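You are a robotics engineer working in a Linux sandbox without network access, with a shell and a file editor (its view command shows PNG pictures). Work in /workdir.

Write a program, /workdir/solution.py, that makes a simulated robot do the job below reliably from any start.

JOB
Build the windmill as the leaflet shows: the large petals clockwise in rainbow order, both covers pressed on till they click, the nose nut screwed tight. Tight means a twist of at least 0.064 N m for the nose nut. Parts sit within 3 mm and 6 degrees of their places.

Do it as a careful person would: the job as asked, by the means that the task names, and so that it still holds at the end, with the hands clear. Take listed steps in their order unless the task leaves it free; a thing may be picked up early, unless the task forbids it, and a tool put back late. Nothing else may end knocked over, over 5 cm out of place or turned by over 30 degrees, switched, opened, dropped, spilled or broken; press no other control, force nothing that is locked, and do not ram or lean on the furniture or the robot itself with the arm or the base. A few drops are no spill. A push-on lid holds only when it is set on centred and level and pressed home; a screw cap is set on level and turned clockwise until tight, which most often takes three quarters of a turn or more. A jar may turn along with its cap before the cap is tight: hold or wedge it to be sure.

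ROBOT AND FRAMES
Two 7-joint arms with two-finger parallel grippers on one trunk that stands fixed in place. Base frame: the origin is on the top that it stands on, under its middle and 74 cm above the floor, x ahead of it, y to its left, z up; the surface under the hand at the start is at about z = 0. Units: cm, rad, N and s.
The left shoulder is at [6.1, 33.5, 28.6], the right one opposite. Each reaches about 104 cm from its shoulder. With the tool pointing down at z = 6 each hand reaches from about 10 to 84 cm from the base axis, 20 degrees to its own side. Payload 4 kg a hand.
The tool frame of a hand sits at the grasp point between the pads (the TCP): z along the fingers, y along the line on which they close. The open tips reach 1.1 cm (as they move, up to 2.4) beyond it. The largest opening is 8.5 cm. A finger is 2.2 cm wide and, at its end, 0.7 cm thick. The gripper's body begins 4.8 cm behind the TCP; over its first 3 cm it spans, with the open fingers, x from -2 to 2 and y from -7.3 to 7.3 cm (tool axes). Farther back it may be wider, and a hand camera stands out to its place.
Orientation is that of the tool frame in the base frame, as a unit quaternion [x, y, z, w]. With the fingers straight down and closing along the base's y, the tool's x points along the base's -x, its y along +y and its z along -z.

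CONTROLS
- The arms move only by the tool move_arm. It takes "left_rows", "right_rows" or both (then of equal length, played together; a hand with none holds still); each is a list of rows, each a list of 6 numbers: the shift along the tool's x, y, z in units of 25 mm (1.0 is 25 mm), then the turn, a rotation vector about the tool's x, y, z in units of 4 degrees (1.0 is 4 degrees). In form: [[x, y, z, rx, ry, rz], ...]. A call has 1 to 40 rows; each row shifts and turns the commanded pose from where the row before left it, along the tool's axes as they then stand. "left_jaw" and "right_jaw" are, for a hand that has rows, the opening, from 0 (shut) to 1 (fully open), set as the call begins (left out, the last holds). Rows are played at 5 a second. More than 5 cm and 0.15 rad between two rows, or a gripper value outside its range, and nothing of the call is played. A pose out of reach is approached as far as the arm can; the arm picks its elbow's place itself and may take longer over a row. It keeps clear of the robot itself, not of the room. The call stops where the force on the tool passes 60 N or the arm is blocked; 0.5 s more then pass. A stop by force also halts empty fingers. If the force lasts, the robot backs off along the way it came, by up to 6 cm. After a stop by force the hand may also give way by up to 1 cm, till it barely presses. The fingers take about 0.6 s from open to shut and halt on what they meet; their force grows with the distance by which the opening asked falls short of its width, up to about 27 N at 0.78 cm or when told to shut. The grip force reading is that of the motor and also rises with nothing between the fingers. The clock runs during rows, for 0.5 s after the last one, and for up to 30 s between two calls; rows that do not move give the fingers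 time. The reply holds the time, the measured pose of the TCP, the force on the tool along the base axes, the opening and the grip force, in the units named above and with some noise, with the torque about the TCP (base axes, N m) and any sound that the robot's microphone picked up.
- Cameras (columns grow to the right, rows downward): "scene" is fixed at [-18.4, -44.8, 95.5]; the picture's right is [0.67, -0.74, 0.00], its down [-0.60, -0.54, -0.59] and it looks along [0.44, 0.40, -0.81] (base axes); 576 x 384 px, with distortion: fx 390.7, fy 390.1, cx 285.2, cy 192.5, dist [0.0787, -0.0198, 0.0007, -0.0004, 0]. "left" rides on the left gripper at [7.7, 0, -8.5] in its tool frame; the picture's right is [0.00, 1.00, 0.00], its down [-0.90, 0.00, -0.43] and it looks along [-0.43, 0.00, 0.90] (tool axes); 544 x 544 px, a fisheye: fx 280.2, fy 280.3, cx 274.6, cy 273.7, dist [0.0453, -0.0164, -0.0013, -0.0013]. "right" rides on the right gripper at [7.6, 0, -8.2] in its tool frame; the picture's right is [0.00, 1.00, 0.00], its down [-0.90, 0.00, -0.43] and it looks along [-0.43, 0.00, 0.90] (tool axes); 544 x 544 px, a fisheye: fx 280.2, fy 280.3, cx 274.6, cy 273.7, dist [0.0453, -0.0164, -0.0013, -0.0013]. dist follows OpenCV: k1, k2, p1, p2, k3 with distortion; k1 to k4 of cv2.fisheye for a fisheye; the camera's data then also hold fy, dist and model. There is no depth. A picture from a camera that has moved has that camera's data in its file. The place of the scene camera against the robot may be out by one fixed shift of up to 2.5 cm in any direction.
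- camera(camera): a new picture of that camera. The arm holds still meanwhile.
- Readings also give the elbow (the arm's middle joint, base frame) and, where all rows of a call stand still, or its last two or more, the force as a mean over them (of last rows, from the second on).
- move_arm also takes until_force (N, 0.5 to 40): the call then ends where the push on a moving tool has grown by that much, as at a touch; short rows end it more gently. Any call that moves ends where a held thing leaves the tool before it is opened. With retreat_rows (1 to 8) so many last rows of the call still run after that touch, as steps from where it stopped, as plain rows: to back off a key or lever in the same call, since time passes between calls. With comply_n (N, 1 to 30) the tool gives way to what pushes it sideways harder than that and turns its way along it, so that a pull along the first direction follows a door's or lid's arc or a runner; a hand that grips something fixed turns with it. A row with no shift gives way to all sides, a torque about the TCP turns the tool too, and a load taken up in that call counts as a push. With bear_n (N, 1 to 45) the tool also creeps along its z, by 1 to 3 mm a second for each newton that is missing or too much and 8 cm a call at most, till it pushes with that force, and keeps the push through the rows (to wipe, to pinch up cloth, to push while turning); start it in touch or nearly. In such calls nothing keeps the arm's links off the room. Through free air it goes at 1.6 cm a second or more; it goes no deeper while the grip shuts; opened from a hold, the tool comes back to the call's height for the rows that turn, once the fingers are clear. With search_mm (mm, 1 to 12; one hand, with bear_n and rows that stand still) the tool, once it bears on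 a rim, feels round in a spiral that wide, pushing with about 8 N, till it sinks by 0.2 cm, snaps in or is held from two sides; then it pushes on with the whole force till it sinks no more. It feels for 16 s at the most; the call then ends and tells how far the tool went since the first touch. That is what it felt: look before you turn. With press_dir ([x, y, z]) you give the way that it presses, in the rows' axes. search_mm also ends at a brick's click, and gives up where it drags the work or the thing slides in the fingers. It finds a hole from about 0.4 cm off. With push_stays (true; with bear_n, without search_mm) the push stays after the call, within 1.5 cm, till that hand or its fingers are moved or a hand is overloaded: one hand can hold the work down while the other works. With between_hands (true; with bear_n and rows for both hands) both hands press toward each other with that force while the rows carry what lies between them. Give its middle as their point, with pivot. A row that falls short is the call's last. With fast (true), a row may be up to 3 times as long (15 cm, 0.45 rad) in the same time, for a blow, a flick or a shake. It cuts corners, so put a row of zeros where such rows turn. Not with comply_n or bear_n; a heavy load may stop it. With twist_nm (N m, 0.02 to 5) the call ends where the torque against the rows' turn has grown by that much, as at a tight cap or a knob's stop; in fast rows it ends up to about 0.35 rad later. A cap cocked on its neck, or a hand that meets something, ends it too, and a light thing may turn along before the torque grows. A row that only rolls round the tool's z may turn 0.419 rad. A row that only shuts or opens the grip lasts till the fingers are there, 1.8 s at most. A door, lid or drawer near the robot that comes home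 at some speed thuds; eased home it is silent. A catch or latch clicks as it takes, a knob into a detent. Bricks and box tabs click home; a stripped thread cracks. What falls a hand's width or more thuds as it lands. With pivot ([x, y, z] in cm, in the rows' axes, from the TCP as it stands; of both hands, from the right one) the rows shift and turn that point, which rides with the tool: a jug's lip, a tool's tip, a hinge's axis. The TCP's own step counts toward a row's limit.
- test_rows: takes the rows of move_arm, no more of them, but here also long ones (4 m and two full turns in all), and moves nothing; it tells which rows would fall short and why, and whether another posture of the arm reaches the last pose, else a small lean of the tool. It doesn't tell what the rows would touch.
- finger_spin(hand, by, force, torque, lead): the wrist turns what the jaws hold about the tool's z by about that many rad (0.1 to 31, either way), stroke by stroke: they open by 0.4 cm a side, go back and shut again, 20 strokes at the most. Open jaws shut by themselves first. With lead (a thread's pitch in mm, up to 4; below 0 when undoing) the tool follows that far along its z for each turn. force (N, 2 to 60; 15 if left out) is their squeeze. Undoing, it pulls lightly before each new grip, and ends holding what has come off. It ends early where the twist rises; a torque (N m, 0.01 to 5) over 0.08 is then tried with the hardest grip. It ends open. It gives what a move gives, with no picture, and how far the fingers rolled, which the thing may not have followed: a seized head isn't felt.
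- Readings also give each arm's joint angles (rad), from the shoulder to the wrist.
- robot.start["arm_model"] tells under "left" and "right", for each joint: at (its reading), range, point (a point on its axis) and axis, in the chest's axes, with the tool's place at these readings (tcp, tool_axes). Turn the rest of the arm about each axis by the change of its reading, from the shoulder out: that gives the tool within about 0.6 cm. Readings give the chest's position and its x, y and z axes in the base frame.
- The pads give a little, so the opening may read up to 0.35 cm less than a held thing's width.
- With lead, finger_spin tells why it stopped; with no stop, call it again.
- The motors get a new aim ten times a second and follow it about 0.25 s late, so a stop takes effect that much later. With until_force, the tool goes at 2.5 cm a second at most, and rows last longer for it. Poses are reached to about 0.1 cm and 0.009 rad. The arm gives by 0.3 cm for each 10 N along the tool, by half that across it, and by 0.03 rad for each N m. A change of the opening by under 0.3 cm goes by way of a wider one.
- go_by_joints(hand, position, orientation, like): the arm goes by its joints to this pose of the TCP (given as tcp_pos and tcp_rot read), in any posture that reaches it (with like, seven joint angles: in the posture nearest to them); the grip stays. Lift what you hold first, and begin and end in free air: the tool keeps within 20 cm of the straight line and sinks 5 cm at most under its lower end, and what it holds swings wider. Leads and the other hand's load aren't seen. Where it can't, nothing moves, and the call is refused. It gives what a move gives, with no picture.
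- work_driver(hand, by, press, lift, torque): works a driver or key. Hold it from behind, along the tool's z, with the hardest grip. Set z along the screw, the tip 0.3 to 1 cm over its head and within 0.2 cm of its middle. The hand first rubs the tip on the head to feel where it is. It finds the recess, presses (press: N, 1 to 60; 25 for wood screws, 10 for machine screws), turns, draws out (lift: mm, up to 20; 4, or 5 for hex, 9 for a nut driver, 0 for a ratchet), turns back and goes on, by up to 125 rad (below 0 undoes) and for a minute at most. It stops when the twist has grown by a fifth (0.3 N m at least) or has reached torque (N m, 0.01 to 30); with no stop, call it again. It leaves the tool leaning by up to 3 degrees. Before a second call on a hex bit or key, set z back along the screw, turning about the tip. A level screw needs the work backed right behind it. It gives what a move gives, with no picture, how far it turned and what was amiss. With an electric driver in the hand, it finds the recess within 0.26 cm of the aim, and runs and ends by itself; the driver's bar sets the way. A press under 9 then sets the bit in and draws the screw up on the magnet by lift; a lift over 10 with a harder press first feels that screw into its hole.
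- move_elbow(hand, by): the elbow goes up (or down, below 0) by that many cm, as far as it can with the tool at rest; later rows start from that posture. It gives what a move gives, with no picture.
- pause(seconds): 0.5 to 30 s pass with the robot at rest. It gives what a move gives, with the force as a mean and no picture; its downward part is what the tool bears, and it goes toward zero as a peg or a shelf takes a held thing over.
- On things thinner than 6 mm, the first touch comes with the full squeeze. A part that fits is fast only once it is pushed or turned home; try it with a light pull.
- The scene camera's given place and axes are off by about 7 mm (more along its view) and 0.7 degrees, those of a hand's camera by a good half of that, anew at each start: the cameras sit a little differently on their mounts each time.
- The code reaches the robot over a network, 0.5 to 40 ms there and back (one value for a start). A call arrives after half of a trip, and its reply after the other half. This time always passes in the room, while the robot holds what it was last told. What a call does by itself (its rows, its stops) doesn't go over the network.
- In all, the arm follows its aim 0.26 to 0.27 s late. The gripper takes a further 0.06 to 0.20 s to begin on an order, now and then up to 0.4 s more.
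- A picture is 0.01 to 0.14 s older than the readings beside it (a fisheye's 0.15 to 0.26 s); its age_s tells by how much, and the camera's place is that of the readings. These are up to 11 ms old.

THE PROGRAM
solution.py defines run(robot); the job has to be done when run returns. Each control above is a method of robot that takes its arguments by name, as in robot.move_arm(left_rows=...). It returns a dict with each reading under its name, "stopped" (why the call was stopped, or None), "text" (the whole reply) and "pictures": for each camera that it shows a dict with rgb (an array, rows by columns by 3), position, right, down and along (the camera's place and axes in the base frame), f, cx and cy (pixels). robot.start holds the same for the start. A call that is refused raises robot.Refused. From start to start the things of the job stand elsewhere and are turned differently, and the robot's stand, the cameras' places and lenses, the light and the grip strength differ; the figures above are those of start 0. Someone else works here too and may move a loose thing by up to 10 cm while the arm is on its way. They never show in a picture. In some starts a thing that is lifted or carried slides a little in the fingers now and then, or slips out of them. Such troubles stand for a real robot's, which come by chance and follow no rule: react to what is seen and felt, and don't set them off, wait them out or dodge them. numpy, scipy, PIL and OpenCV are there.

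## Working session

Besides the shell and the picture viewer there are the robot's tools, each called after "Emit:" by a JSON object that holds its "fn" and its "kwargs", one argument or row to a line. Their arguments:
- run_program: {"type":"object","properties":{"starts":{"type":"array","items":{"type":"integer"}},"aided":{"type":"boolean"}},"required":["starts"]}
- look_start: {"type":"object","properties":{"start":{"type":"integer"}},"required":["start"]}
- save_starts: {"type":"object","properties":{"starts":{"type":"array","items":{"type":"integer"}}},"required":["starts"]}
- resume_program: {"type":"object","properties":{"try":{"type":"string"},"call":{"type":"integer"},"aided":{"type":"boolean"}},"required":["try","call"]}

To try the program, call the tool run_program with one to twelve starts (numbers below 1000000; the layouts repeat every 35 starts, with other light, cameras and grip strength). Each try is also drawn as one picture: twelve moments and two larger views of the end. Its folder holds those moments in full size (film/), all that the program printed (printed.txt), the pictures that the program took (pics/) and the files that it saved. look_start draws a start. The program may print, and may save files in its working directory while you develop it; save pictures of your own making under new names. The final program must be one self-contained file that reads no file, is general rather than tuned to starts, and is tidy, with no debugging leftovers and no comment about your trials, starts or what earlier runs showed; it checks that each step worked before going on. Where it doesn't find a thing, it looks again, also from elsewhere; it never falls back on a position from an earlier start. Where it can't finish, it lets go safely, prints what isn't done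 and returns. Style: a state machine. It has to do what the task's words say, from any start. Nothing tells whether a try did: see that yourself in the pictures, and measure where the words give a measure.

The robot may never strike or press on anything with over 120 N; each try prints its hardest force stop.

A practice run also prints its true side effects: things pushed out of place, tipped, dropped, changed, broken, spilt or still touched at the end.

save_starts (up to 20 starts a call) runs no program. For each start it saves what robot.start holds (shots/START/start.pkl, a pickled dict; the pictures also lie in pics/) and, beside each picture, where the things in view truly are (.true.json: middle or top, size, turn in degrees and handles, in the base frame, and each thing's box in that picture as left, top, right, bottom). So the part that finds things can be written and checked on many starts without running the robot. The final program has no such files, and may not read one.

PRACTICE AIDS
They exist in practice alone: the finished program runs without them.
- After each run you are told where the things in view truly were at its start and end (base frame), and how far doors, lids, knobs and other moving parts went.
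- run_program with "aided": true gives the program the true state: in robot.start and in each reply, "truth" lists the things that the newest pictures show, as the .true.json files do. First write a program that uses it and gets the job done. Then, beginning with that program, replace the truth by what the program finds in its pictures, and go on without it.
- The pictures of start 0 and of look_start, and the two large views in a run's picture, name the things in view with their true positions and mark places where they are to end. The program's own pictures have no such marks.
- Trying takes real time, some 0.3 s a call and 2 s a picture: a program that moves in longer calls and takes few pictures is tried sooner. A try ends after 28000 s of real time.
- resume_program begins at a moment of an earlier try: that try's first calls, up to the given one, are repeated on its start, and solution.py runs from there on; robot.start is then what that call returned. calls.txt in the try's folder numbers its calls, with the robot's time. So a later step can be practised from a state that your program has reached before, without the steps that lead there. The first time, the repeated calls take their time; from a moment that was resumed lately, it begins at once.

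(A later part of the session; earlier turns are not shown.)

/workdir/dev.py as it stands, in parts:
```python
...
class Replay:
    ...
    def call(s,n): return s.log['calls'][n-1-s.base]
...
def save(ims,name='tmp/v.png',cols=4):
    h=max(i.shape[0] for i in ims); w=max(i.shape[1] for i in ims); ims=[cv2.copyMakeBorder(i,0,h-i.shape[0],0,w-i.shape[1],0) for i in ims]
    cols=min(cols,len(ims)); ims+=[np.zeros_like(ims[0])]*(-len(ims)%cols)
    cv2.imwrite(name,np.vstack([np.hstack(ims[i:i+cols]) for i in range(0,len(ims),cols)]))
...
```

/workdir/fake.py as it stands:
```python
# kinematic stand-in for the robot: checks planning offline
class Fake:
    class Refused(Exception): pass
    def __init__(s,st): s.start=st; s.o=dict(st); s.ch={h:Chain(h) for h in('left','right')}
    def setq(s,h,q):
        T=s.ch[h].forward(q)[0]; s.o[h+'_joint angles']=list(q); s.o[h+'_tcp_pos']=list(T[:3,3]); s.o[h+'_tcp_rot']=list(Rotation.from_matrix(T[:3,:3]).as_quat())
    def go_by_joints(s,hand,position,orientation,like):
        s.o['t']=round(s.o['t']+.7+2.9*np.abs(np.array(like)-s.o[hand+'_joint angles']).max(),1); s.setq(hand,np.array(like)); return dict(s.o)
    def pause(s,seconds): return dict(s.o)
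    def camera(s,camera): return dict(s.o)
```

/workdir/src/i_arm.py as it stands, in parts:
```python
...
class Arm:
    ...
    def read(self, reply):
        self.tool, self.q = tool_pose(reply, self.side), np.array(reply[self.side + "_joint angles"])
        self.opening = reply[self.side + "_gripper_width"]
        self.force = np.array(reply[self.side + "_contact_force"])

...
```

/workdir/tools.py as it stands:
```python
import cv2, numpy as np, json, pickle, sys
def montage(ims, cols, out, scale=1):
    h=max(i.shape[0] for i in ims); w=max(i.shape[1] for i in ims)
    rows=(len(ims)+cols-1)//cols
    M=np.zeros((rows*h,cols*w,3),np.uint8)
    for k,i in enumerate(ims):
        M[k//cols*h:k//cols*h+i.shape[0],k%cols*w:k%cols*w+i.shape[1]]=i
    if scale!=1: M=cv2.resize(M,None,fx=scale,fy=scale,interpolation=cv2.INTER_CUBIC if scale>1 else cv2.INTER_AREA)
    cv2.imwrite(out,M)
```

View /workdir/runs/021_start19/film.png

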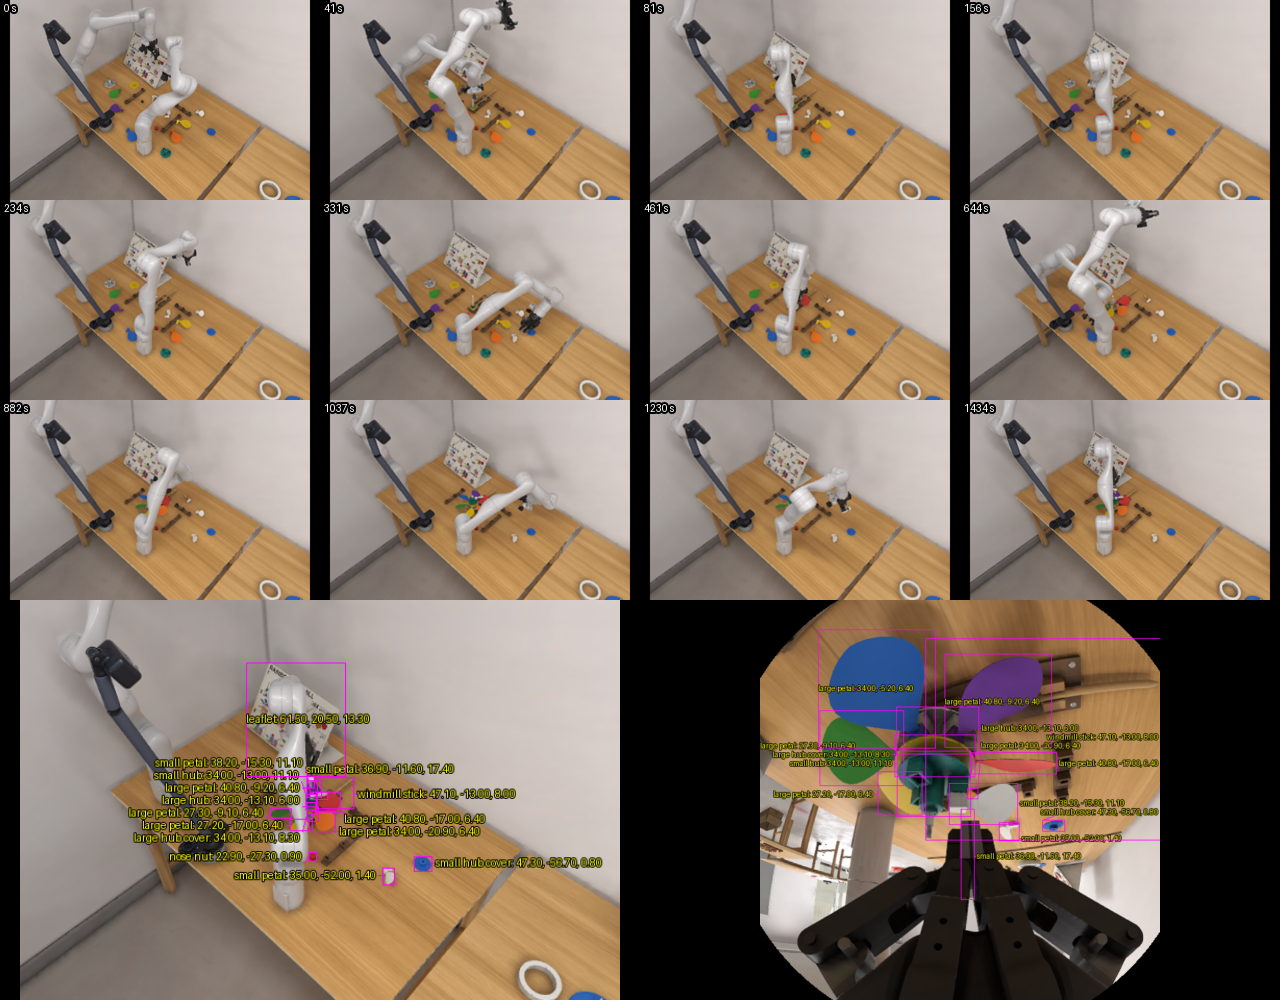

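```bash
cd /workdir && cat dev.py | head -120; grep -n "" runs/021_start19/notes.txt | awk -F: '{ $1=""; print }' | awk '$1>=545 && $1<=582' | cut -c1-260
```

```text
import glob,pickle,json,time,sys,os
for f in sorted(glob.glob('/workdir/src/*.py')): exec(compile(open(f).read(),f,'exec'))
from tools import montage
def note(*a): print('   ',*a)
np.set_printoptions(precision=3,suppress=True,linewidth=190)
PAL=np.array([[150,120,80],[255,180,220],[80,50,30],[255,255,255],[0,0,0],[255,0,0],[255,140,0],[255,255,0],[0,200,0],[0,160,160],[0,80,255],[160,0,255]],np.uint8)[:,::-1]
def truth(s):
    th={}
    for c in ('scene','left','right'):
        for t in json.load(open(f'shots/{s}/pics/000_{c}.true.json'))['things']: th[(t['name'],tuple(t['centre']))]=t
    return list(th.values())
def start(s): return pickle.load(open(f'shots/{s}/start.pkl','rb'))
def survey(path):
    log=pickle.load(open(path,'rb'))
    cams={s:Camera(log[0],s) for s in('left','right')}
    first=[View(log[0],cams[s]) for s in cams]
    for v in first: mount_from_fingers(v)
    return first,[View(e,cams[next(iter(e['pictures']))]) for e in log[1:]]
def draw(v,things,spot=None,half=None,zoom=2,gain=1.4):
    im=cv2.resize(np.clip(v.rgb[...,::-1]*float(gain),0,255).astype(np.uint8),None,fx=zoom,fy=zoom,interpolation=cv2.INTER_CUBIC)
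    for t in things:
        ch,_=visible_edges(t,v,[o for o in things if o is not t])
        for p in v.pixels(apply(t.pose,t.shape.points[ch])): cv2.circle(im,tuple(np.round((p+.5)*zoom-.5).astype(int)),0,(255,0,255) if t.colour in(GREEN,YELLOW,WHITE,TEAL) else (0,255,0))
    if spot is not None:
        c=np.clip((v.pixels(np.array(spot,float))*zoom).astype(int),half,544*zoom-half); im=im[c[1]-half:c[1]+half,c[0]-half:c[0]+half]
    return im
def zyx(T): return np.degrees(Rotation.from_matrix(T[:3,:3]).as_euler('ZYX')).round(0)
def world(path,cache=True):
    "bench+arms from a survey log"
    pk=path.replace('.pkl','_w.pkl'); st=pickle.load(open(path,'rb'))[0]
    exec(open('/workdir/fake.py').read(),globals())
    R=Fake(st); room=Room(); L,Rt=Arm(R,'left',room),Arm(R,'right',room); L.other,Rt.other=Rt,L
    b=Bench()
    if cache and os.path.exists(pk):
        fx,ps,m=pickle.load(open(pk,'rb'))
        b.fixtures=[Thing(n,sh,c,p) for (n,sh,c),p in zip([('cradle',CRADLE,None),('axle',AXLE,None),('leaflet',LEAFLET,None),('rack',LARGE_RACK,BROWN),('rack',LARGE_RACK,BROWN),('rack',SMALL_RACK,BROWN)],fx)]
        b.axle,b.leaflet=b.fixtures[1:3]
        for p,q in zip(b.parts,ps): p.pose=q
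    else:
        first,views=survey(path); b.calibrate(find_cradle(first),first+views); b.find_parts(first+views); m=[v.camera.mount for v in first]
        pickle.dump(([f.pose for f in b.fixtures],[p.pose for p in b.parts],m),open(pk,'wb'))
    L.camera.mount,Rt.camera.mount=m; room.axle=b.foot; room.leaflet=b.leaflet.pose
    return b,L,Rt,room
AX={0:(34,-3),1:(34,-8),2:(34,-13),3:(29,22),4:(34,17),5:(34,-3),6:(34,-3),7:(29,2),8:(34,-8),9:(34,-23),10:(34,-3),11:(34,-13),12:(34,-3),13:(34,7),14:(29,2),15:(34,17),16:(34,17),17:(29,-18),18:(34,17),19:(34,-13),20:(34,7),21:(34,-3),22:(34,-18),23:(34,17),24:(34,-3)}
def true_world(s):
    exec(open('/workdir/fake.py').read(),globals())
    R=Fake(start(s)); room=Room(); L,Rt=Arm(R,'left',room),Arm(R,'right',room); L.other,Rt.other=Rt,L
    b=Bench(); A=shift(*AX[s])
    b.fixtures=[Thing('cradle',CRADLE,None,A),Thing('axle',AXLE,None,A),Thing('leaflet',LEAFLET,None,A@shift(30,28)),Thing('rack',LARGE_RACK,BROWN,A@shift(-.5,19)),Thing('rack',LARGE_RACK,BROWN,A@shift(-.5,-19)),Thing('rack',SMALL_RACK,BROWN,A@shift(14.5,-17)@turn(Z*np.pi/2))]
    b.axle,b.leaflet=b.fixtures[1:3]; room.axle=b.foot; room.leaflet=b.leaflet.pose
    sh={'axle collar':COLLAR,'large hub':LARGE_HUB,'large petal':LARGE_PETAL,'small hub':SMALL_HUB,'small petal':SMALL_PETAL,'large hub cover':LARGE_COVER,'small hub cover':SMALL_COVER,'nose nut':NUT}
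    odd=[]
    for t in truth(s):
        if t['name'] not in sh: continue
        S=sh[t['name']]; T=turn(Z*rad(t['yaw']))
        if S.blades:
            if abs(t['tilt']-(38.5 if S is LARGE_PETAL else 81))<1.6: T=T@S.rests[0]
            elif t['tilt']<5: T=T@turn(Y*rad(t['tilt']))
            else: odd.append((t['name'],t['tilt'])); continue
        T=moved(T,np.array(t['centre'])-apply(T,S.middle))
        if not S.blades: T[2,3]=0
        next(p for p in b.parts if p.shape is S and p.pose is None).pose=T
    for a in (L,Rt): a.park()
    return b,L,Rt,room,odd
def sketch(b,part,half=22,k=8,tool=None,opening=2):
    im=np.full((2*half*k,2*half*k,3),(90,130,160),np.uint8); c=part.middle
    def px(p): return np.round(np.c_[c[1]-p[:,1]+half,c[0]-p[:,0]+half]*k).astype(np.int32)
    for t in sorted(b.others(),key=lambda t:t.middle[2]):
        col=(120,120,120) if t.colour is None else tuple(map(int,PAL[t.colour]))
        if t is part: col=(255,0,255)
        for sld in t.shape.solids+t.shape.blades:
            h=cv2.convexHull(px(apply(t.pose,sld))); cv2.fillPoly(im,[h],col); cv2.polylines(im,[h],True,(0,0,0))
    if tool is not None:
        for sld in gripper_bulk(opening).solids: cv2.polylines(im,[cv2.convexHull(px(apply(tool,sld)))],True,(255,255,0))
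    return im

# ---- replay of a harness run ----
import re as _re
_h=open('/workdir/harness.py').read()
exec(_h[_h.index('SHAPES='):_h.index('def run(robot)')])
class Replay:
    def __init__(s,run):
        s.dir=f'/workdir/runs/{run}'; s.log=pickle.load(open(s.dir+'/log.pkl','rb')); s.base=s.log['base']
        class R: start=s.log['start']; Refused=Exception
        s.job=Job(R()); s.bench=s.job.bench
        s.shots=[k+1+s.base for k,c in enumerate(s.log['calls']) if c[0]=='camera']
        s.files=sorted(glob.glob(s.dir+'/pics/*.png'),key=lambda f:int(f.split('/')[-1].split('_')[0])); s.files=s.files[len(s.files)-len(s.shots):]
    def call(s,n): return s.log['calls'][n-1-s.base]
    def at(s,n,look=True):
        sn=s.log['snaps']; k=-n if look and -n in sn else max(k for k in sn if 0<k<=n)
        restore(s.job,sn[k][1])
        r=next(c[2] for c in s.log['calls'][:n-s.base][::-1] if 't' in c[2])
        for a in s.job.arms: a.read(r)
        return s.job
    def view(s,n):
        name,args,_=s.call(n); side=args['camera']
        f=s.files[s.shots.index(n)]; assert side in f
        pic=json.load(open(f[:-4]+'.json')); pic['rgb']=cv2.imread(f)[...,::-1]
        arm=s.job.arms[side=='right']
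        return View({**s.call(n-1)[2],'pictures':{side:pic}},arm.camera)
    def arm(s,n): return s.job.arms[s.call(n)[1]['camera']=='right']
def crop(v,things,spot,half=200,zoom=3,gain=1.3): return draw(v,things,spot,half,zoom,gain)
def save(ims,name='tmp/v.png',cols=4):
    h=max(i.shape[0] for i in ims); w=max(i.shape[1] for i in ims); ims=[cv2.copyMakeBorder(i,0,h-i.shape[0],0,w-i.shape[1],0) for i in ims]
    cols=min(cols,len(ims)); ims+=[np.zeros_like(ims[0])]*(-len(ims)%cols)
    cv2.imwrite(name,np.vstack([np.hstack(ims[i:i+cols]) for i in range(0,len(ims),cols)]))
def survey_views(rp):
    "fresh cameras and all survey views of a run"
    for a in rp.job.arms: a.camera.mount=Camera(rp.log['start'],a.side).mount
    first=[View(rp.log['start'],a.camera) for a in rp.job.arms]
    for v in first: mount_from_fingers(v)
    k=min(k for k in rp.log['snaps'] if k>0)
    return first,[rp.view(n) for n in rp.shots if n<=k]
```

```bash
cd /workdir && cat src/i_arm.py; sed -n 298,325p src/k_job.py
```

```text
class Trouble(Exception):
    """A step did not go as planned."""


class Refusal(Trouble):
    """The robot turned a call down."""


ABOVE_PARTS = 5.5
EMPTY = 0.07
STILL = [0.0] * 6
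PARKED = np.array([0, -0.3, 0, 1.0, 0, 1.2, np.pi / 2])
UPWARD = np.array([0, 2, 0, 0.6, 0, 0, 0])
SWIVELS, WRIST_FLIPS = (a.ravel() for a in np.meshgrid(np.radians(np.arange(-75, 76, 12.5)), [1, -1]))


class Arm:
    """One arm with its gripper and camera. load is the thing that it holds, placed in the tool frame."""

    def __init__(self, robot, side, room):
        self.robot, self.side, self.room = robot, side, room
        self.chain, self.camera = Chain(side), Camera(robot.start, side)
        self.other = self.load = self.grip = None
        self.heard, self.came_by, self.random = "", [], np.random.default_rng(2)
        self.read(robot.start)

    def read(self, reply):
        self.tool, self.q = tool_pose(reply, self.side), np.array(reply[self.side + "_joint angles"])
        self.opening = reply[self.side + "_gripper_width"]
        self.force = np.array(reply[self.side + "_contact_force"])

    def call(self, control, **arguments):
        try:
            reply = getattr(self.robot, control)(**arguments)
        except self.robot.Refused as refusal:
            raise Refusal(refusal) from None
        self.read(reply)
        self.other.read(reply)
        self.heard += reply.get("heard") or ""
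        if self.has_dropped or self.other.has_dropped:
            raise Trouble("it has slipped out of the fingers")
        return reply

    @property
    def has_dropped(self):
        """Whether the fingers that should hold the load have shut on nothing, or on the axle."""
        if self.load is None:
            return False
        at_axle = to_post(self.tool[:3, 3], self.room.axle, AXLE_TOP) < 2.5
        return self.opening < (max(self.grip.width - 0.9, EMPTY) if at_axle else EMPTY)

    @property
    def carried(self):
        return self.load.at(self.tool @ self.load.pose)

    @property
    def gripper(self):
        return Thing("gripper", gripper_in_view(self.opening), None, self.tool)

    def supposing(self, **changes):
        """A stand-in for planning, with some of the arm's state changed."""
        stand_in = copy.copy(self)
        vars(stand_in).update(changes)
        return stand_in

    @property
    def alone(self):
        """A stand-in that plans as if the other arm were parked."""
        return self.supposing(other=self.other.supposing(q=PARKED, load=None))

    def look(self):
        readings = self.call("pause", seconds=0.5)
        return View({**readings, "pictures": self.robot.camera(camera=self.side)["pictures"]}, self.camera)

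    # Room to move

    def hand_balls(self):
        tip, half = finger_reach(min(self.opening, FULL_OPENING)), self.opening / 2 + 0.6
        balls = [HAND_BALLS, [[0, side * half, tip - back, 1.7] for side in (-1, 1) for back in (1.1, 3)]]
        if self.load:
            points = self.load.cloud
            cells = np.unique(np.floor(points / 2.5), axis=0, return_inverse=True)[1].ravel()
            for cell in (points[cells == k] for k in range(cells.max() + 1)):
                balls.append([[*cell.mean(0), length(cell - cell.mean(0)).max()]])
        return np.concatenate(balls)

    def clearance(self, q, hand=None):
        """The least distance to anything, for each posture.

        Without hand balls the gripper is at work, and is only kept from the robot's shoulders and its own arm."""
        centres, radii = self.chain.balls(q, HAND_BALLS if hand is None else hand)
        on_hand, on_gripper = len(ARM_RADII), len(ARM_RADII) + 3
        theirs, their_radii = self.other.chain.balls(self.other.q, self.other.hand_balls())
        apart = (cdist(centres.reshape(-1, 3), theirs) - their_radii - 1.5).min(1).reshape(centres.shape[:-1])
        floor = centres[..., 2] - (3.0 if hand is None else ABOVE_PARTS)
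        near = np.min([self.room.to_furniture(centres), self.room.to_windmill(centres), floor, apart], 0)
        if hand is None:
            near[..., on_gripper:] = np.inf
        elif self.load:
            near[..., -1] = np.minimum(near[..., -1], self.room.to_table_edge(centres[..., -1, :]) + radii[-1])
        near = np.minimum(near, to_post(centres, self.other.chain.shoulder, 30) - 6.5)
        near[..., 5:] = np.minimum(near[..., 5:], to_post(centres[..., 5:, :], self.chain.shoulder, 30) - 6.5)
        own = length(centres[..., on_hand:, None, :] - centres[..., None, :4, :]).min(-1) - 6
        near[..., on_hand:] = np.minimum(near[..., on_hand:], own)
        return (near - radii).min(-1)

    def postures(self, tools, hand=None, spare=0.0):
        """For each pose, all postures that were tried, and the strain of each (infinite where it is no good)."""
        q = self.chain.backward(np.asarray(tools)[:, None], SWIVELS, WRIST_FLIPS)
        margin = joint_margin(q)
        good = margin > 0.07
        clear = np.concatenate([self.clearance(some, hand) for some in np.array_split(q[good], len(q) // 40 + 1)])
        clear -= spare
        strain = np.full(margin.shape, np.inf)
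        strain[good] = np.where(clear > 0, 0.3 * np.maximum(3 - clear, 0), np.inf)
        strain += 0.6 * np.abs(SWIVELS) + 5 * np.maximum(0.35 - margin, 0) + 3 * np.maximum(0.4 - np.abs(q[..., 5]), 0)
        return q, strain + 0.5 * (WRIST_FLIPS < 0)

    def effort(self, q):
        return 0.35 * np.abs(q - self.q).max(-1) + 0.1 * np.abs(q - self.q).sum(-1)

    def route(self, goal):
        """Postures between which the joints can run straight from here to the goal, or None."""
        hand, ends = self.hand_balls(), np.array([self.q, goal])
        at_ends = self.clearance(ends, hand)

        def free(a, b):
            line = np.linspace(a, b, int(np.abs(b - a).max() / 0.05) + 3, axis=-2)
            from_ends = np.abs(line[..., None, :] - ends).max(-1)
            needed = np.minimum((at_ends - 0.3 + 6 * from_ends).min(-1), 1.5 - 0.1 * attempt)
            return (self.clearance(line, hand) > needed).all(-1)

        def shortened(way):
            if len(way) == 1:
                return []
            k = next(k for k in range(len(way) - 1, 0, -1) if k == 1 or free(way[0], way[k]))
            return [way[k]] + shortened(way[k:])

        random, trees = self.random, ([[self.q]], [[goal]])
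        for attempt in range(15):
            tips = [np.array([branch[-1] for branch in tree]) for tree in trees]
            detours = [np.array([np.abs(np.diff(b, axis=0)).max(1).sum() for b in tree]) for tree in trees]
            lengths = 1.5 * cdist(*tips, "chebyshev") + detours[0][:, None] + detours[1]
            for i, j in zip(*np.unravel_index(np.argsort(lengths, axis=None)[:40], lengths.shape)):
                if free(tips[0][i], tips[1][j]):
                    return shortened(trees[0][i] + trees[1][j][::-1])
            vias = self.q + (goal - self.q) * np.clip(random.uniform(-0.3, 1.3, (50, 1)), 0, 1)
            vias += 0.1 * min(attempt + 1, 8) * (random.normal(size=vias.shape) - np.outer(random.random(50), UPWARD))
            vias = vias[(joint_margin(vias) > 0.07) & (self.clearance(vias, hand) > 1.5)]
            vias = np.array([*vias, *self.came_by])
            for tree, tip, detour in zip(trees, tips, detours) if len(vias) else ():
                near = (cdist(vias, tip, "chebyshev") + 0.5 * detour).argmin(1)
                tree += [tree[k] + [via] for via, k, good in zip(vias, near, free(tip[near], vias)) if good]
        return None

    # Moves

    def travel(self, route):
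        self.came_by = [self.q, *route[:-1]]
        for q in route:
            self._swing(self.q, q)

    def go(self, goal):
        route = self.route(goal)
        if not route:
            raise Trouble(f"the {self.side} arm has no free way")
        self.travel(route)

    def _swing(self, start, goal):
        """Goes by the joints, in stretches that keep the tool near its straight way and that the robot accepts."""
        tools = self.chain.forward(np.linspace(start, goal, 15))[0]
        way, span = tools[:, :3, 3], np.abs(goal - start).max()
        stray = length(way - np.linspace(way[0], way[-1], 15)).max()
        direct = stray < 13 and way[:, 2].min() > min(way[0, 2], way[-1, 2]) - 3 and span < 2.8
        if direct and self._jump(goal):
            return
        if span > 0.3:
            self._swing(start, (start + goal) / 2)
            self._swing((start + goal) / 2, goal)
        elif self.glide(*tools[7::7])["stopped"]:
            raise Trouble(f"the {self.side} arm was stopped on its way")

    def _jump(self, goal):
        target = self.chain.forward(goal)[0]
        for _ in range(3):
            try:
                reply = self.call("go_by_joints", hand=self.side, position=target[:3, 3].tolist(), like=goal.tolist(),
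                                  orientation=Rotation.from_matrix(target[:3, :3]).as_quat().tolist())
            except Refusal:
                note("refused", self.side, self.q, goal)  #D
                return False
            if reply["stopped"] and "left the tool" not in reply["stopped"]:
                raise Trouble(f"the {self.side} arm was stopped: {reply['stopped']}")
            if gap(self.tool, target)[0] < 1.0:
                return True
        raise Trouble(f"the {self.side} arm did not arrive")

    def go_to_one_of(self, tools, costs):
        """Goes to the pose that is best by its cost and by the arm's ease; tells whether there was one."""
        q, strain = self.postures(tools, self.hand_balls(), spare=1.2)
        total = strain + self.effort(q) + np.asarray(costs)[:, None]
        for k in np.argsort(total, axis=None)[:8]:
            route = np.isfinite(total.flat[k]) and self.route(q.reshape(-1, 7)[k])
            if route:
                self.travel(route)
                return True
        return False

    @property
    def parked(self):
        return np.r_[PARKED[:6], np.clip(self.q[6], -2.5, 2.5)]

    def park(self):
        if np.abs(self.q - self.parked).max() > 0.25:
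            self.go(self.parked)

    def glide(self, *goals, step=1.5, opening=None, **limits):
        """Moves the tool straight through the goals, from where it is measured to be."""
        poses = [self.tool]
        for goal in goals:
            poses += between(poses[-1], goal, step, 0.06 * step)
        rows = [(untwist(inverse(a) @ b) / np.repeat([2.5, rad(4)], 3)).tolist() for a, b in zip(poses, poses[1:])]
        for k in range(0, len(rows), 40):
            reply = self.play(rows[k:k + 40], opening, **limits)
            if reply["stopped"]:
                break
        return reply

    def settle(self, goal, **limits):
        """Glides to a pose slowly, and makes up for what it fell short."""
        for _ in range(4):
            reply = self.glide(goal, step=0.4, **limits)
            distance, angle = gap(self.tool, goal)
            if reply["stopped"] or distance < 0.06 and angle < 0.012:
                break

    def lower(self, by, force, step=0.15):
        """Goes straight down; tells whether it met something."""
        return bool(self.glide(moved(self.tool, -by * Z), step=step, until_force=force)["stopped"])

    def ease(self):
        """Goes up till the hand no longer presses."""
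        for _ in range(10):
            if self.force[2] < 3.5:
                break
            row = np.r_[self.tool[2, :3] * min(self.force[2] / 25, 0.6) / 2.5, 0, 0, 0]
            self.play([row.tolist()] + [STILL] * 2)

    def rub(self):
        """Makes two small circles while pressing lightly."""
        ring = [moved(self.tool, point) for point in circle(0.15, -0.35, 8)]
        self.glide(*ring, *ring[::-1], moved(self.tool, -0.35 * Z))
        self.ease()

    def _straight(self, direction, most):
        """The postures, 1 cm apart, through which the arm has room to take the tool in a direction."""
        trail, floor = [self.q], min(self.clearance(self.q), 0) - 0.5
        for far in range(1, most + 1):
            q = self.chain.follow(trail[-1], moved(self.tool, far * direction))[-1]
            if joint_margin(q) < 0.03 or self.clearance(q) < floor:
                break
            trail.append(q)
        return np.array(trail)

    def back_off(self, by):
        far = len(self._straight(backward(self.tool, 1), by)) - 1
        if far:
            self.glide(self.tool @ shift(z=-far))

    def rise(self, least=0):
        """Goes straight up until the hand is in free air, or as near to that as it can get."""
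        clear = self.clearance(self._straight(Z, 20), self.hand_balls())
        height = max(np.argmax(clear >= min(0.5, clear.max() - 0.2)), min(least, len(clear) - 1))
        goal = moved(self.tool, height * Z)
        if height and self.glide(moved(self.tool, min(height, 2) * Z), until_force=15)["stopped"]:
            raise Trouble(f"the {self.side} hand is held back")
        if height > 2:
            self.glide(goal)

    def play(self, rows, opening=None, **limits):
        jaw = {} if opening is None else {self.side + "_jaw": float(np.clip(opening / FULL_OPENING, 0, 1))}
        return self.call("move_arm", **{self.side + "_rows": rows}, **jaw, **limits)

    def set_opening(self, opening):
        return self.play([STILL] * 3, opening)


def backward(tool, distance):
    return -distance * tool[:3, 2]


def looking(arm, spot, distance, yaw, lean):
    """The tool pose from which the camera has a spot a little above the middle of its picture."""
    axes = turn(Z * yaw) @ turn(-Y * lean) @ DOWN
    sight = np.array([-math.sin(rad(14)), 0, math.cos(rad(14))])
    return moved(axes, spot - apply(axes, arm.camera.mount[:3, 3] + distance * sight))


def look_at(arm, spot, distance, side=None, lean=0.0):
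    """Takes a picture of a spot from as near the wished side and distance as the arm can get.

    The side is an angle; at zero the camera looks back toward the arm's shoulder."""
    back = math.atan2(*(arm.chain.shoulder - spot)[1::-1]) + (side or 0)
    choices = list(itertools.product(np.radians(np.arange(-180, 180, 15)), (-0.25, 0, 0.25), (1, 1.25, 1.6)))
    tools = [looking(arm, spot, distance * far, back + yaw, lean + more) for yaw, more, far in choices]
    costs = [(0 if side is None else 2 * abs(yaw)) + 2.5 * abs(more) + 3 * (far - 1) for yaw, more, far in choices]
    return arm.look() if arm.go_to_one_of(tools, costs) else None
        target = place @ inverse(held)
        arm.glide(target @ shift(z=-1.8), until_force=8)
        arm.settle(target, until_force=6)
        if gap(arm.tool, target)[0] > 0.25:
            raise Trouble("the fingers met something on their way in")
        error = untwist(inverse(arm.tool) @ target) * [1, 0, 1, 0, 1, 0]
        arm.set_opening(0)
        note("shut", arm.opening, "of", arm.grip.width)  #D
        if not max(arm.grip.width - 0.45, EMPTY) < arm.opening < arm.grip.width + 0.3:
            arm.set_opening(max(arm.grip.opening, arm.opening + RELEASE))
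            raise Trouble("the fingers did not close on it as they should")
        arm.load = self.part.at(twist(error) @ held)

    def release(self, arm, by=RELEASE, back=RETREAT):
        width, arm.load = max(arm.grip.width, arm.opening if arm.load else 0), None
        arm.set_opening(width + by)
        arm.back_off(back)

    def decide(self):
        """With the part in hand: on to its seat, to the other hand, or back onto the table."""
        arm = self.arm
        if not self.check_hold(arm, self.look(arm)) or self.clearing or self.setbacks > 1:
            return State.LAY_DOWN
        limit = np.inf if self.passes else PASSING_COST + 3
        self.reach = plan_insert(arm.alone, self.part, self.bench, limit, leeway=0.25)
        if self.reach.way:
            return State.INSERT
        return State.HAND_OVER if self.passes < 2 else State.LAY_DOWN
```

```bash
cd /workdir && head -3 runs/021_start19/notes.txt; awk '$1>=545 && $1<=582' runs/021_start19/notes.txt | cut -c1-260; cat > tmp/t20.py <<'E'
exec(open('dev.py').read())
rp=Replay('021_start19')
for n in list(range(552,582)):
    c=rp.call(n); r=c[2]
    print(n,c[0],{k:v for k,v in c[1].items() if 'rows' not in k and k not in('like','orientation','position')}, r.get('t'), r.get('right_gripper_width'), r.get('right_grasp_force'), r.get('right_tcp_pos'), r.get('stopped'), r.get('heard'))
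E
python3 tmp/t20.py; ls runs/021_start19/pics | wc -l
```

```text
[0 0] SURVEY
[35 82] axle [ 33.996 -13.035 -0. ] (np.float64(0.8286077116617246), 2107)
[35 82] PLAN collar  left cost 3.7 w 1.8 dir [ 0.41 -0. 0.91] [33. -2. 1.]
552 camera {'camera': 'right'} None None None None None None
553 move_arm {'until_force': 10} 1016.2 1.05 0.0 [56.5, -26.2, 5.62] None None
554 pause {'seconds': 0.5} 1017.2 1.05 0.0 [56.5, -26.24, 5.63] None None
555 camera {'camera': 'right'} None None None None None None
556 move_arm {'until_force': 8} 1018.6 1.05 0.1 [56.99, -25.65, 4.68] None None
557 move_arm {'until_force': 6} 1020.1 1.05 0.0 [58.07, -24.74, 3.56] None None
558 move_arm {'until_force': 6} 1020.9 1.05 0.0 [58.22, -24.8, 3.57] None None
559 move_arm {'until_force': 6} 1021.6 1.05 0.1 [58.07, -24.79, 3.55] None None
560 move_arm {'right_jaw': 0.0} 1023.0 0.16 20.9 [58.07, -24.79, 3.55] None None
561 move_arm {'until_force': 15} 1024.4 0.16 21.1 [58.05, -24.78, 5.56] None None
562 move_arm {} 1025.7 0.16 21.8 [58.09, -24.73, 11.52] None None
563 pause {'seconds': 0.5} 1026.7 0.16 21.5 [58.09, -24.74, 11.53] None None
564 camera {'camera': 'right'} None None None None None None
565 go_by_joints {'hand': 'right'} 1034.5 0.16 21.8 [55.03, -33.54, 13.56] None None
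566 move_arm {'left_jaw': 0.24352941176470586} 1036.9 0.16 21.6 [55.04, -33.51, 13.58] None None
567 go_by_joints {'hand': 'left'} 1039.6 0.0 22.8 [55.04, -33.52, 13.58] stopped (right hand): the held thing left the tool; the commanded pose is now the measured one None
568 go_by_joints {'hand': 'left'} 1041.4 0.0 23.1 [55.04, -33.5, 13.58] None None
569 go_by_joints {'hand': 'right'} 1044.2 0.0 22.3 [58.09, -36.62, 19.8] None None
570 pause {'seconds': 0.5} 1045.2 0.0 22.9 [58.07, -36.61, 19.8] None None
571 camera {'camera': 'right'} None None None None None None
572 go_by_joints {'hand': 'right'} 1051.5 0.0 21.9 [58.65, -26.97, 19.8] None None
573 pause {'seconds': 0.5} 1052.6 0.0 22.4 [58.65, -26.99, 19.81] None None
574 camera {'camera': 'right'} None None None None None None
575 go_by_joints {'hand': 'right'} 1058.1 0.0 22.7 [51.47, -31.36, 19.89] None None
576 pause {'seconds': 0.5} 1059.2 0.0 22.2 [51.48, -31.37, 19.89] None None
577 camera {'camera': 'right'} None None None None None None
578 go_by_joints {'hand': 'right'} 1069.8 0.0 22.2 [44.05, -27.51, 17.29] None None
579 go_by_joints {'hand': 'right'} 1075.3 0.0 22.9 [39.67, -19.9, 19.79] None None
580 pause {'seconds': 0.5} 1076.3 0.0 22.6 [39.67, -19.9, 19.8] None None
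581 camera {'camera': 'right'} None None None None None None
302
```

```bash
cd /workdir && cat > tmp/t21.py <<'E'
exec(open('dev.py').read())
rp=Replay('021_start19')
ims=[]
for n in (555,564,571,574,577,581):
    f=rp.files[rp.shots.index(n)]; print(n,f); ims.append(cv2.imread(f))
save(ims,cols=3)
E
python3 tmp/t21.py; grep -n "" runs/021_start19/notes.txt | sed -n '/\[54[0-9] /,/\[59[0-9] /p' | cut -c1-220 | head -40
```

```text
555 /workdir/runs/021_start19/pics/605_right.png
564 /workdir/runs/021_start19/pics/614_right.png
571 /workdir/runs/021_start19/pics/622_right.png
574 /workdir/runs/021_start19/pics/625_right.png
577 /workdir/runs/021_start19/pics/628_right.png
581 /workdir/runs/021_start19/pics/632_right.png
180:[540 989] gate 1.71 [0. 0.] None [-0. 0.05 1.3 -0.01 -0. 0. ]
181:[540 989] LOWER
182:[541 992] down [-0. 0. 0.04 0. 0. -0. ] [ 0.4 -0.3 1.6] 
183:[545 996] hub 0.75 0.011 [1. 0. 0.]
184:[545 996] seated? small petal 1 0.90 94 [-0.01 0.03 0.23] [0. 0.05 0. ]
185:[545 996] PLAN small petal 2  right cost 13.4 w 0.2 dir [-0.34 0.83 -0.45] [ 59. -25. 1.]
186:[555 1017] confirm 0.59 73 0.66 [-0.1 -0.07 0.04 -0.03 0.01 -0.01]
187:[560 1023] shut 0.16 of 0.2
188:[564 1027] hold hidden True
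189:[564 1027] HAND_OVER
190:[567 1040] ! go_by_joints ['stopped (right hand): the held thing left the tool; the commanded pose is now the measured one']
191:[567 1040] TROUBLE it has slipped out of the fingers
192:[567 1040] RECOVER
193:[567 1040] SEARCH
194:[577 1059] in seat? [0. 0.]
195:[577 1059] found small petal 2 [ 36.064 -16.191 7.779] 0.69
196:[577 1059] SHOVE
197:[577 1059] TROUBLE there is no way to pick it up
198:[577 1059] RECOVER
199:[577 1059] SEARCH
200:[587 1090] in seat? [0.02 0.02]
201:[587 1090] SEARCH
202:[623 1184] in seat? [0.01 0. ]
203:[623 1184] TROUBLE it is not in sight
204:[623 1184] RECOVER
205:[623 1184] SEARCH
206:[660 1261] in seat? [0.01 0.02]
207:[660 1261] TROUBLE it is not in sight
208:[660 1261] RECOVER
209:[660 1261] SEARCH
210:[700 1340] in seat? [0. 0.02]
211:[700 1340] TROUBLE it is not in sight
212:[700 1340] RECOVER
213:[700 1340] SEARCH
214:[740 1434] in seat? [0.01 0.02]
215:[740 1434] TROUBLE it is not in sight
216:[740 1434] RECOVER
217:[740 1434] stop
218:[740 1434] real 1355 cpu 221 MB 375
```

View /workdir/tmp/v.png

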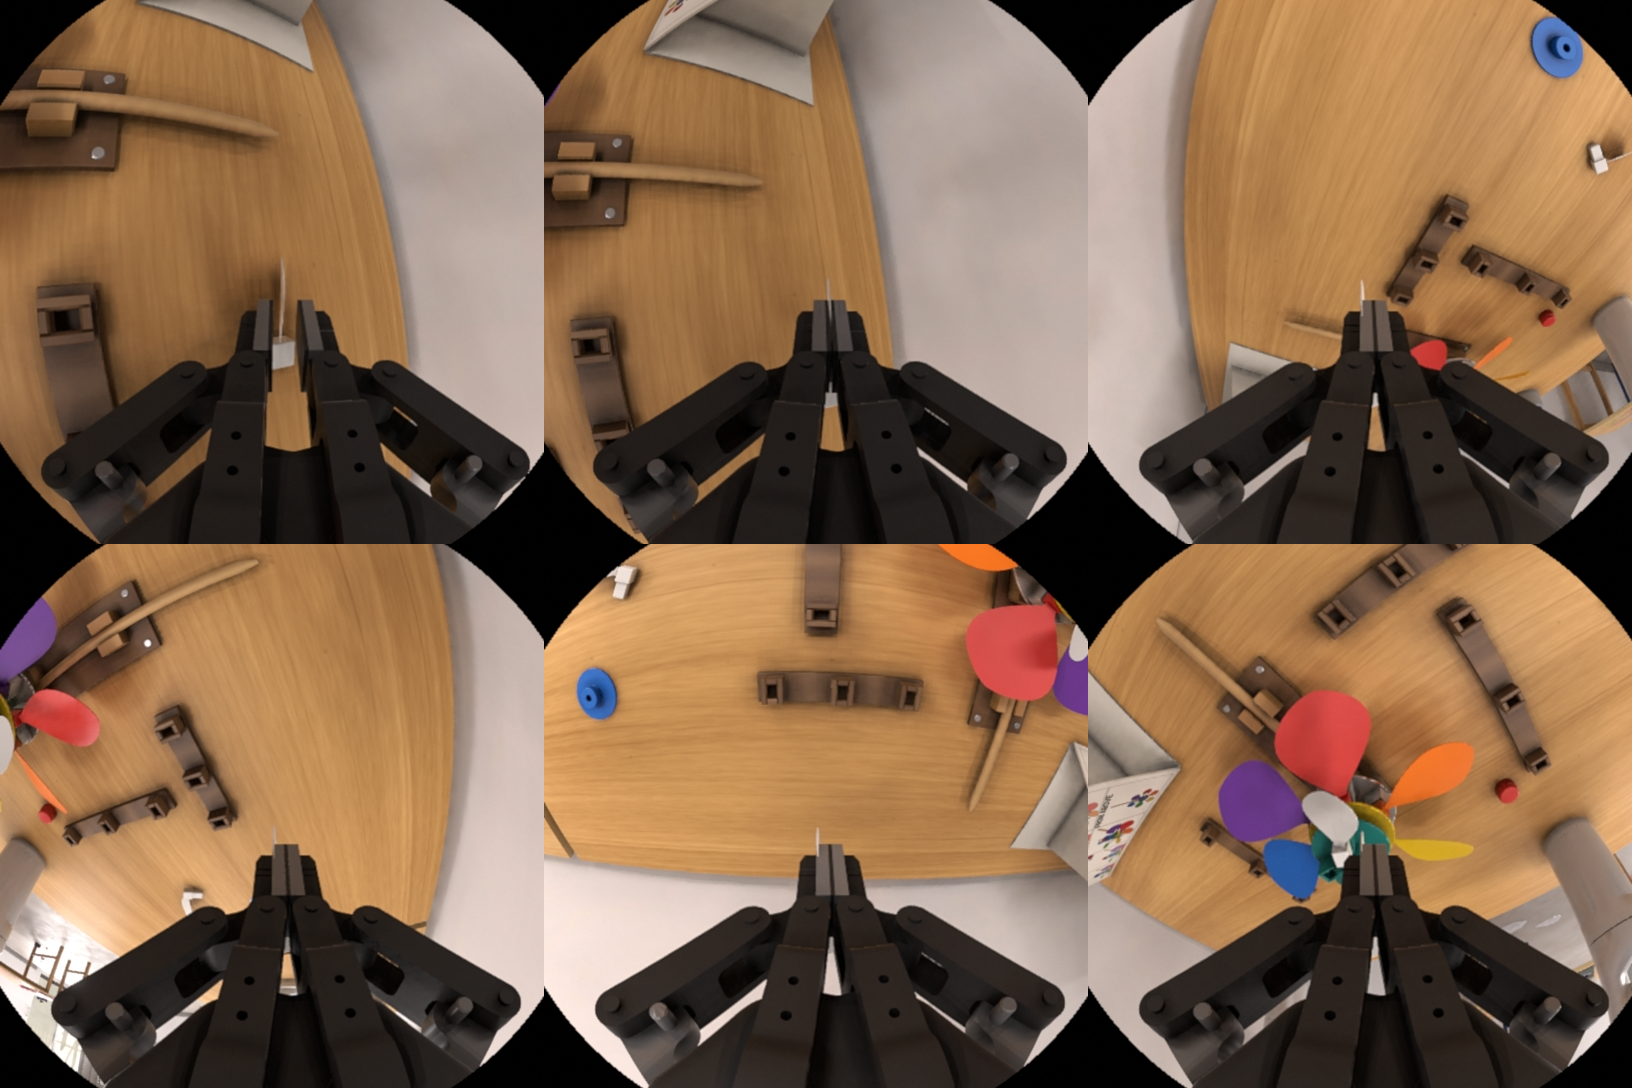

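```bash
cd /workdir && for d in runs/01[4-9]* runs/02*; do grep -H -B14 "slipped" $d/notes.txt | grep "PLAN\|slipped\|shut\|HAND_OVER\|LAY_DOWN\|INSERT\|go_by" | cut -c1-200 | sed 's/runs.//; s/notes.txt//' ; done; echo; cat runs/01[4-9]*/notes.txt runs/02*/notes.txt | grep "shut" | awk '{print $NF}' | sort | uniq -c; cat harness.py
```

```text
014_start1/-[411 718] PLAN small hub  right cost 0.5 w 2.2 dir [-0. -0. 1.] [ 32. -56. 2.]
014_start1/-[427 740] shut 2.19 of 2.2
014_start1/-[431 744] INSERT
014_start1/-[448 769] PLAN small petal 1  left cost 13.0 w 0.2 dir [ 0.09 0.87 -0.48] [26. 22. 1.]
014_start1/-[463 790] shut 0.18 of 0.2
014_start1/:[466 794] TROUBLE it has slipped out of the fingers
014_start4/-[400 753] PLAN large cover  left cost 3.4 w 2.36 dir [ 0.41 -0. 0.91] [26. 59. 1.]
014_start4/-[417 798] shut 2.23 of 2.36
014_start4/-[421 802] INSERT
014_start4/-[422 806] ! go_by_joints ['heard: thud', 'stopped (left hand): the held thing left the tool; the commanded pose is now the measured one']
014_start4/:[422 806] TROUBLE it has slipped out of the fingers
015_start5/-[262 474] INSERT
015_start5/-[274 500] PLAN green petal  right cost 6.4 w 1.56 dir [-0. -0.41 0.91] [45. 21. 1.]
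015_start5/-[290 526] shut 1.59 of 1.56
015_start5/-[294 530] INSERT
015_start5/-[296 537] ! go_by_joints ['heard: thud', 'stopped (right hand): the held thing left the tool; the commanded pose is now the measured one']
015_start5/:[296 537] TROUBLE it has slipped out of the fingers
016_start2/-[851 1563] PLAN small cover  right cost 2.5 w 2.36 dir [ 0.21 -0. 0.98] [ 26. -49. 1.]
016_start2/-[864 1601] shut 2.4 of 2.36
016_start2/-[868 1605] INSERT
016_start2/-[869 1608] ! go_by_joints ['stopped (right hand): the held thing left the tool; the commanded pose is now the measured one']
016_start2/:[869 1608] TROUBLE it has slipped out of the fingers
021_start18/-[472 780] shut 1.29 of 1.17
021_start18/-[478 789] INSERT
021_start18/-[492 814] PLAN small petal 2  right cost 13.1 w 0.2 dir [ 0.52 0.75 -0.41] [ 64. -13. 1.]
021_start18/-[504 834] shut 0.15 of 0.2
021_start18/:[505 835] TROUBLE it has slipped out of the fingers
021_start19/-[545 996] PLAN small petal 2  right cost 13.4 w 0.2 dir [-0.34 0.83 -0.45] [ 59. -25. 1.]
021_start19/-[560 1023] shut 0.16 of 0.2
021_start19/-[564 1027] HAND_OVER
021_start19/-[567 1040] ! go_by_joints ['stopped (right hand): the held thing left the tool; the commanded pose is now the measured one']
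021_start19/:[567 1040] TROUBLE it has slipped out of the fingers
021_start2/-[47 112] shut 1.76 of 1.8
021_start2/-[51 115] INSERT
021_start2/-[71 144] PLAN small petal 1 clearing right cost 3.3 w 0.2 dir [ 0.09 0.87 -0.48] [ 36. -23. 1.]
021_start2/-[83 170] shut 0.18 of 0.2
021_start2/:[84 171] TROUBLE it has slipped out of the fingers
021_start2/-[95 194] PLAN small petal 1 clearing right cost 3.7 w 0.2 dir [-0.34 0.83 -0.45] [ 36. -22. 1.]
021_start2/-[106 218] shut 0.17 of 0.2
021_start2/-[110 222] LAY_DOWN
021_start2/-[111 225] ! go_by_joints ['heard: thud']
021_start2/:[111 225] TROUBLE it has slipped out of the fingers

     88 0.2
    207 1.17
     15 1.2
     56 1.56
     27 1.8
     49 2.2
     49 2.36
     33 2.6
      1 ]
     11 thud


# ---- development harness ----
import resource,pickle,time,os,re,traceback
RESUMES=[('016_start2',177)]
_log=open('notes.txt','w'); _calls=[]
def note(*a): print('[%d %.0f]'%(len(_calls)+_base,next((c[2]['t'] for c in _calls[::-1] if 't' in c[2]),0)),*[re.sub(r'\s+',' ',re.sub(r'stopped in row (\d+).*as far along as the tool got',r'STOP\1',str(x))) for x in a],file=_log,flush=True)
def extra(r): return [l for l in r['text'].split('\n') if not re.match(r'(t:|left_|right_|chest|head pan|truth|left joints allow|right joints allow)',l)]
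_base=0
np.set_printoptions(precision=3,suppress=True,linewidth=190)
SHAPES={k:v for k,v in globals().items() if isinstance(v,Shape)}
def snapshot(job):
    b=job.bench; ix=b.parts.index; nm={id(v):k for k,v in SHAPES.items()}
    return dict(fx=[(t.name,nm[id(t.shape)],t.colour,t.pose) for t in b.fixtures],parts=[p.pose for p in b.parts],built=[ix(p) for p in b.built],
      sockets={ix(p):k for p,k in b.sockets.items()},last={ix(p):k for p,k in b.last_seen.items()},clear=[ix(p) for p in job.clear_of_rotor],top=job.room.rotor_top,due=job.inspection_due,clicked=[ix(p) for p in job.clicked],
      part=ix(job.part) if job.part else None,arm=job.arms.index(job.arm) if job.arm else None,clearing=job.clearing,
      arms=[(a.camera.mount,a.load.pose if a.load else None,dict(vars(a.grip)) if a.grip else None) for a in job.arms])
def restore(job,d):
    b=job.bench
    b.fixtures=[Thing(n,SHAPES[s],c,p) for n,s,c,p in d['fx']]; b.axle,b.leaflet=b.fixtures[1:3]
    for p,q in zip(b.parts,d['parts']): b.place(p,q)
    b.built=[b.parts[i] for i in d['built']]; b.sockets={b.parts[i]:k for i,k in d['sockets'].items()}; b.last_seen={b.parts[i]:k for i,k in d['last'].items()}
    job.clear_of_rotor={b.parts[i] for i in d['clear']}; job.room.rotor_top=d['top']; job.inspection_due=d.get('due',False); job.clicked={b.parts[i] for i in d.get('clicked',[])}; job.room.axle=b.foot; job.room.leaflet=b.leaflet.pose
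    job.part=None if d['part'] is None else b.parts[d['part']]; job.arm=None if d['arm'] is None else job.arms[d['arm']]; job.clearing=d['clearing']
    for a,(m,l,g) in zip(job.arms,d['arms']):
        a.camera.mount=m; a.load=None if l is None else job.part.at(l); a.grip=g and Grip(**g)
def run(robot):
    global _base
    snaps={}
    class R:
        Refused=robot.Refused; start=robot.start
        def __getattr__(s,k):
            def f(**a):
                o=getattr(robot,k)(**a)
                _calls.append((k,a,{n:v for n,v in o.items() if n!='pictures'}))
                if k=='camera' and 'truth' in o: note('truth',[(t['name'][-9:],t['centre'][2],t['yaw'],t.get('tilt')) for t in o['truth'] if t['centre'][2]>7.5 and ('hub' in t['name'] or 'nut' in t['name'])])
                if k!='finger_spin' and [l for l in extra(o) if k!='camera' and not(a.get('until_force') and l.startswith('stopped') and 'changed by as much' in l)]: note('!',k,extra(o))
                return o
            return f
    state=State.SURVEY
    RESUME=None
    if robot.start['t']>1:
        import glob
        for run_,n in RESUMES:
            o=pickle.load(open(f'/workdir/runs/{run_}/log.pkl','rb')); c=[c[2] for c in o['calls'][:n-o['base']] if 't' in c[2]][-1]
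            if all(length(np.subtract(c[k],robot.start[k]))<.6 for k in('left_tcp_pos','right_tcp_pos')): RESUME=run_,n
        old=pickle.load(open(f'/workdir/runs/{RESUME[0]}/log.pkl','rb')); R.start=old['start']; _base=RESUME[1]
        job=Job(R()); name,d=old['snaps'][RESUME[1]]; restore(job,d); state=State[name]
        for a in job.arms: a.read(robot.start)
    else: job=Job(R())
    def watch(name):
        inner=getattr(job,name.lower())
        def outer():
            if name in('CHOOSE','DECIDE') and job.bench.fixtures: snaps.setdefault(len(_calls)+_base,(name,snapshot(job)))
            if name not in('CHOOSE','PICK','DECIDE','LET_GO'): note(name)
            if STOP(job,name): note('stop'); return None
            try: return inner()
            except Trouble as t: note('TROUBLE',t); raise
            except Exception: note(traceback.format_exc()); raise
        setattr(job,name.lower(),outer)
    for st in State: watch(st.name)
    def see(inner):
        def outer(arm):
            v=inner(arm)
            if job.bench.fixtures: snaps[-len(_calls)-_base]=('LOOK',snapshot(job))
            return v
        return outer
    Arm.look=see(Arm.look)
    EXPERIMENT(job)
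    t0=time.time()
    try: job.run(state)
    except Exception: note(traceback.format_exc()); print(traceback.format_exc()[-600:])
    finally:
        note('real %.0f cpu %.0f MB %d'%(time.time()-t0,time.process_time(),resource.getrusage(0).ru_maxrss/1000))
        pickle.dump(dict(start=R.start,calls=_calls,base=_base,snaps=snaps),open('log.pkl','wb'))
def STOP(job,name): return job.attempts[job.part]>=7 and name!='FINISH'
def EXPERIMENT(job): pass
```

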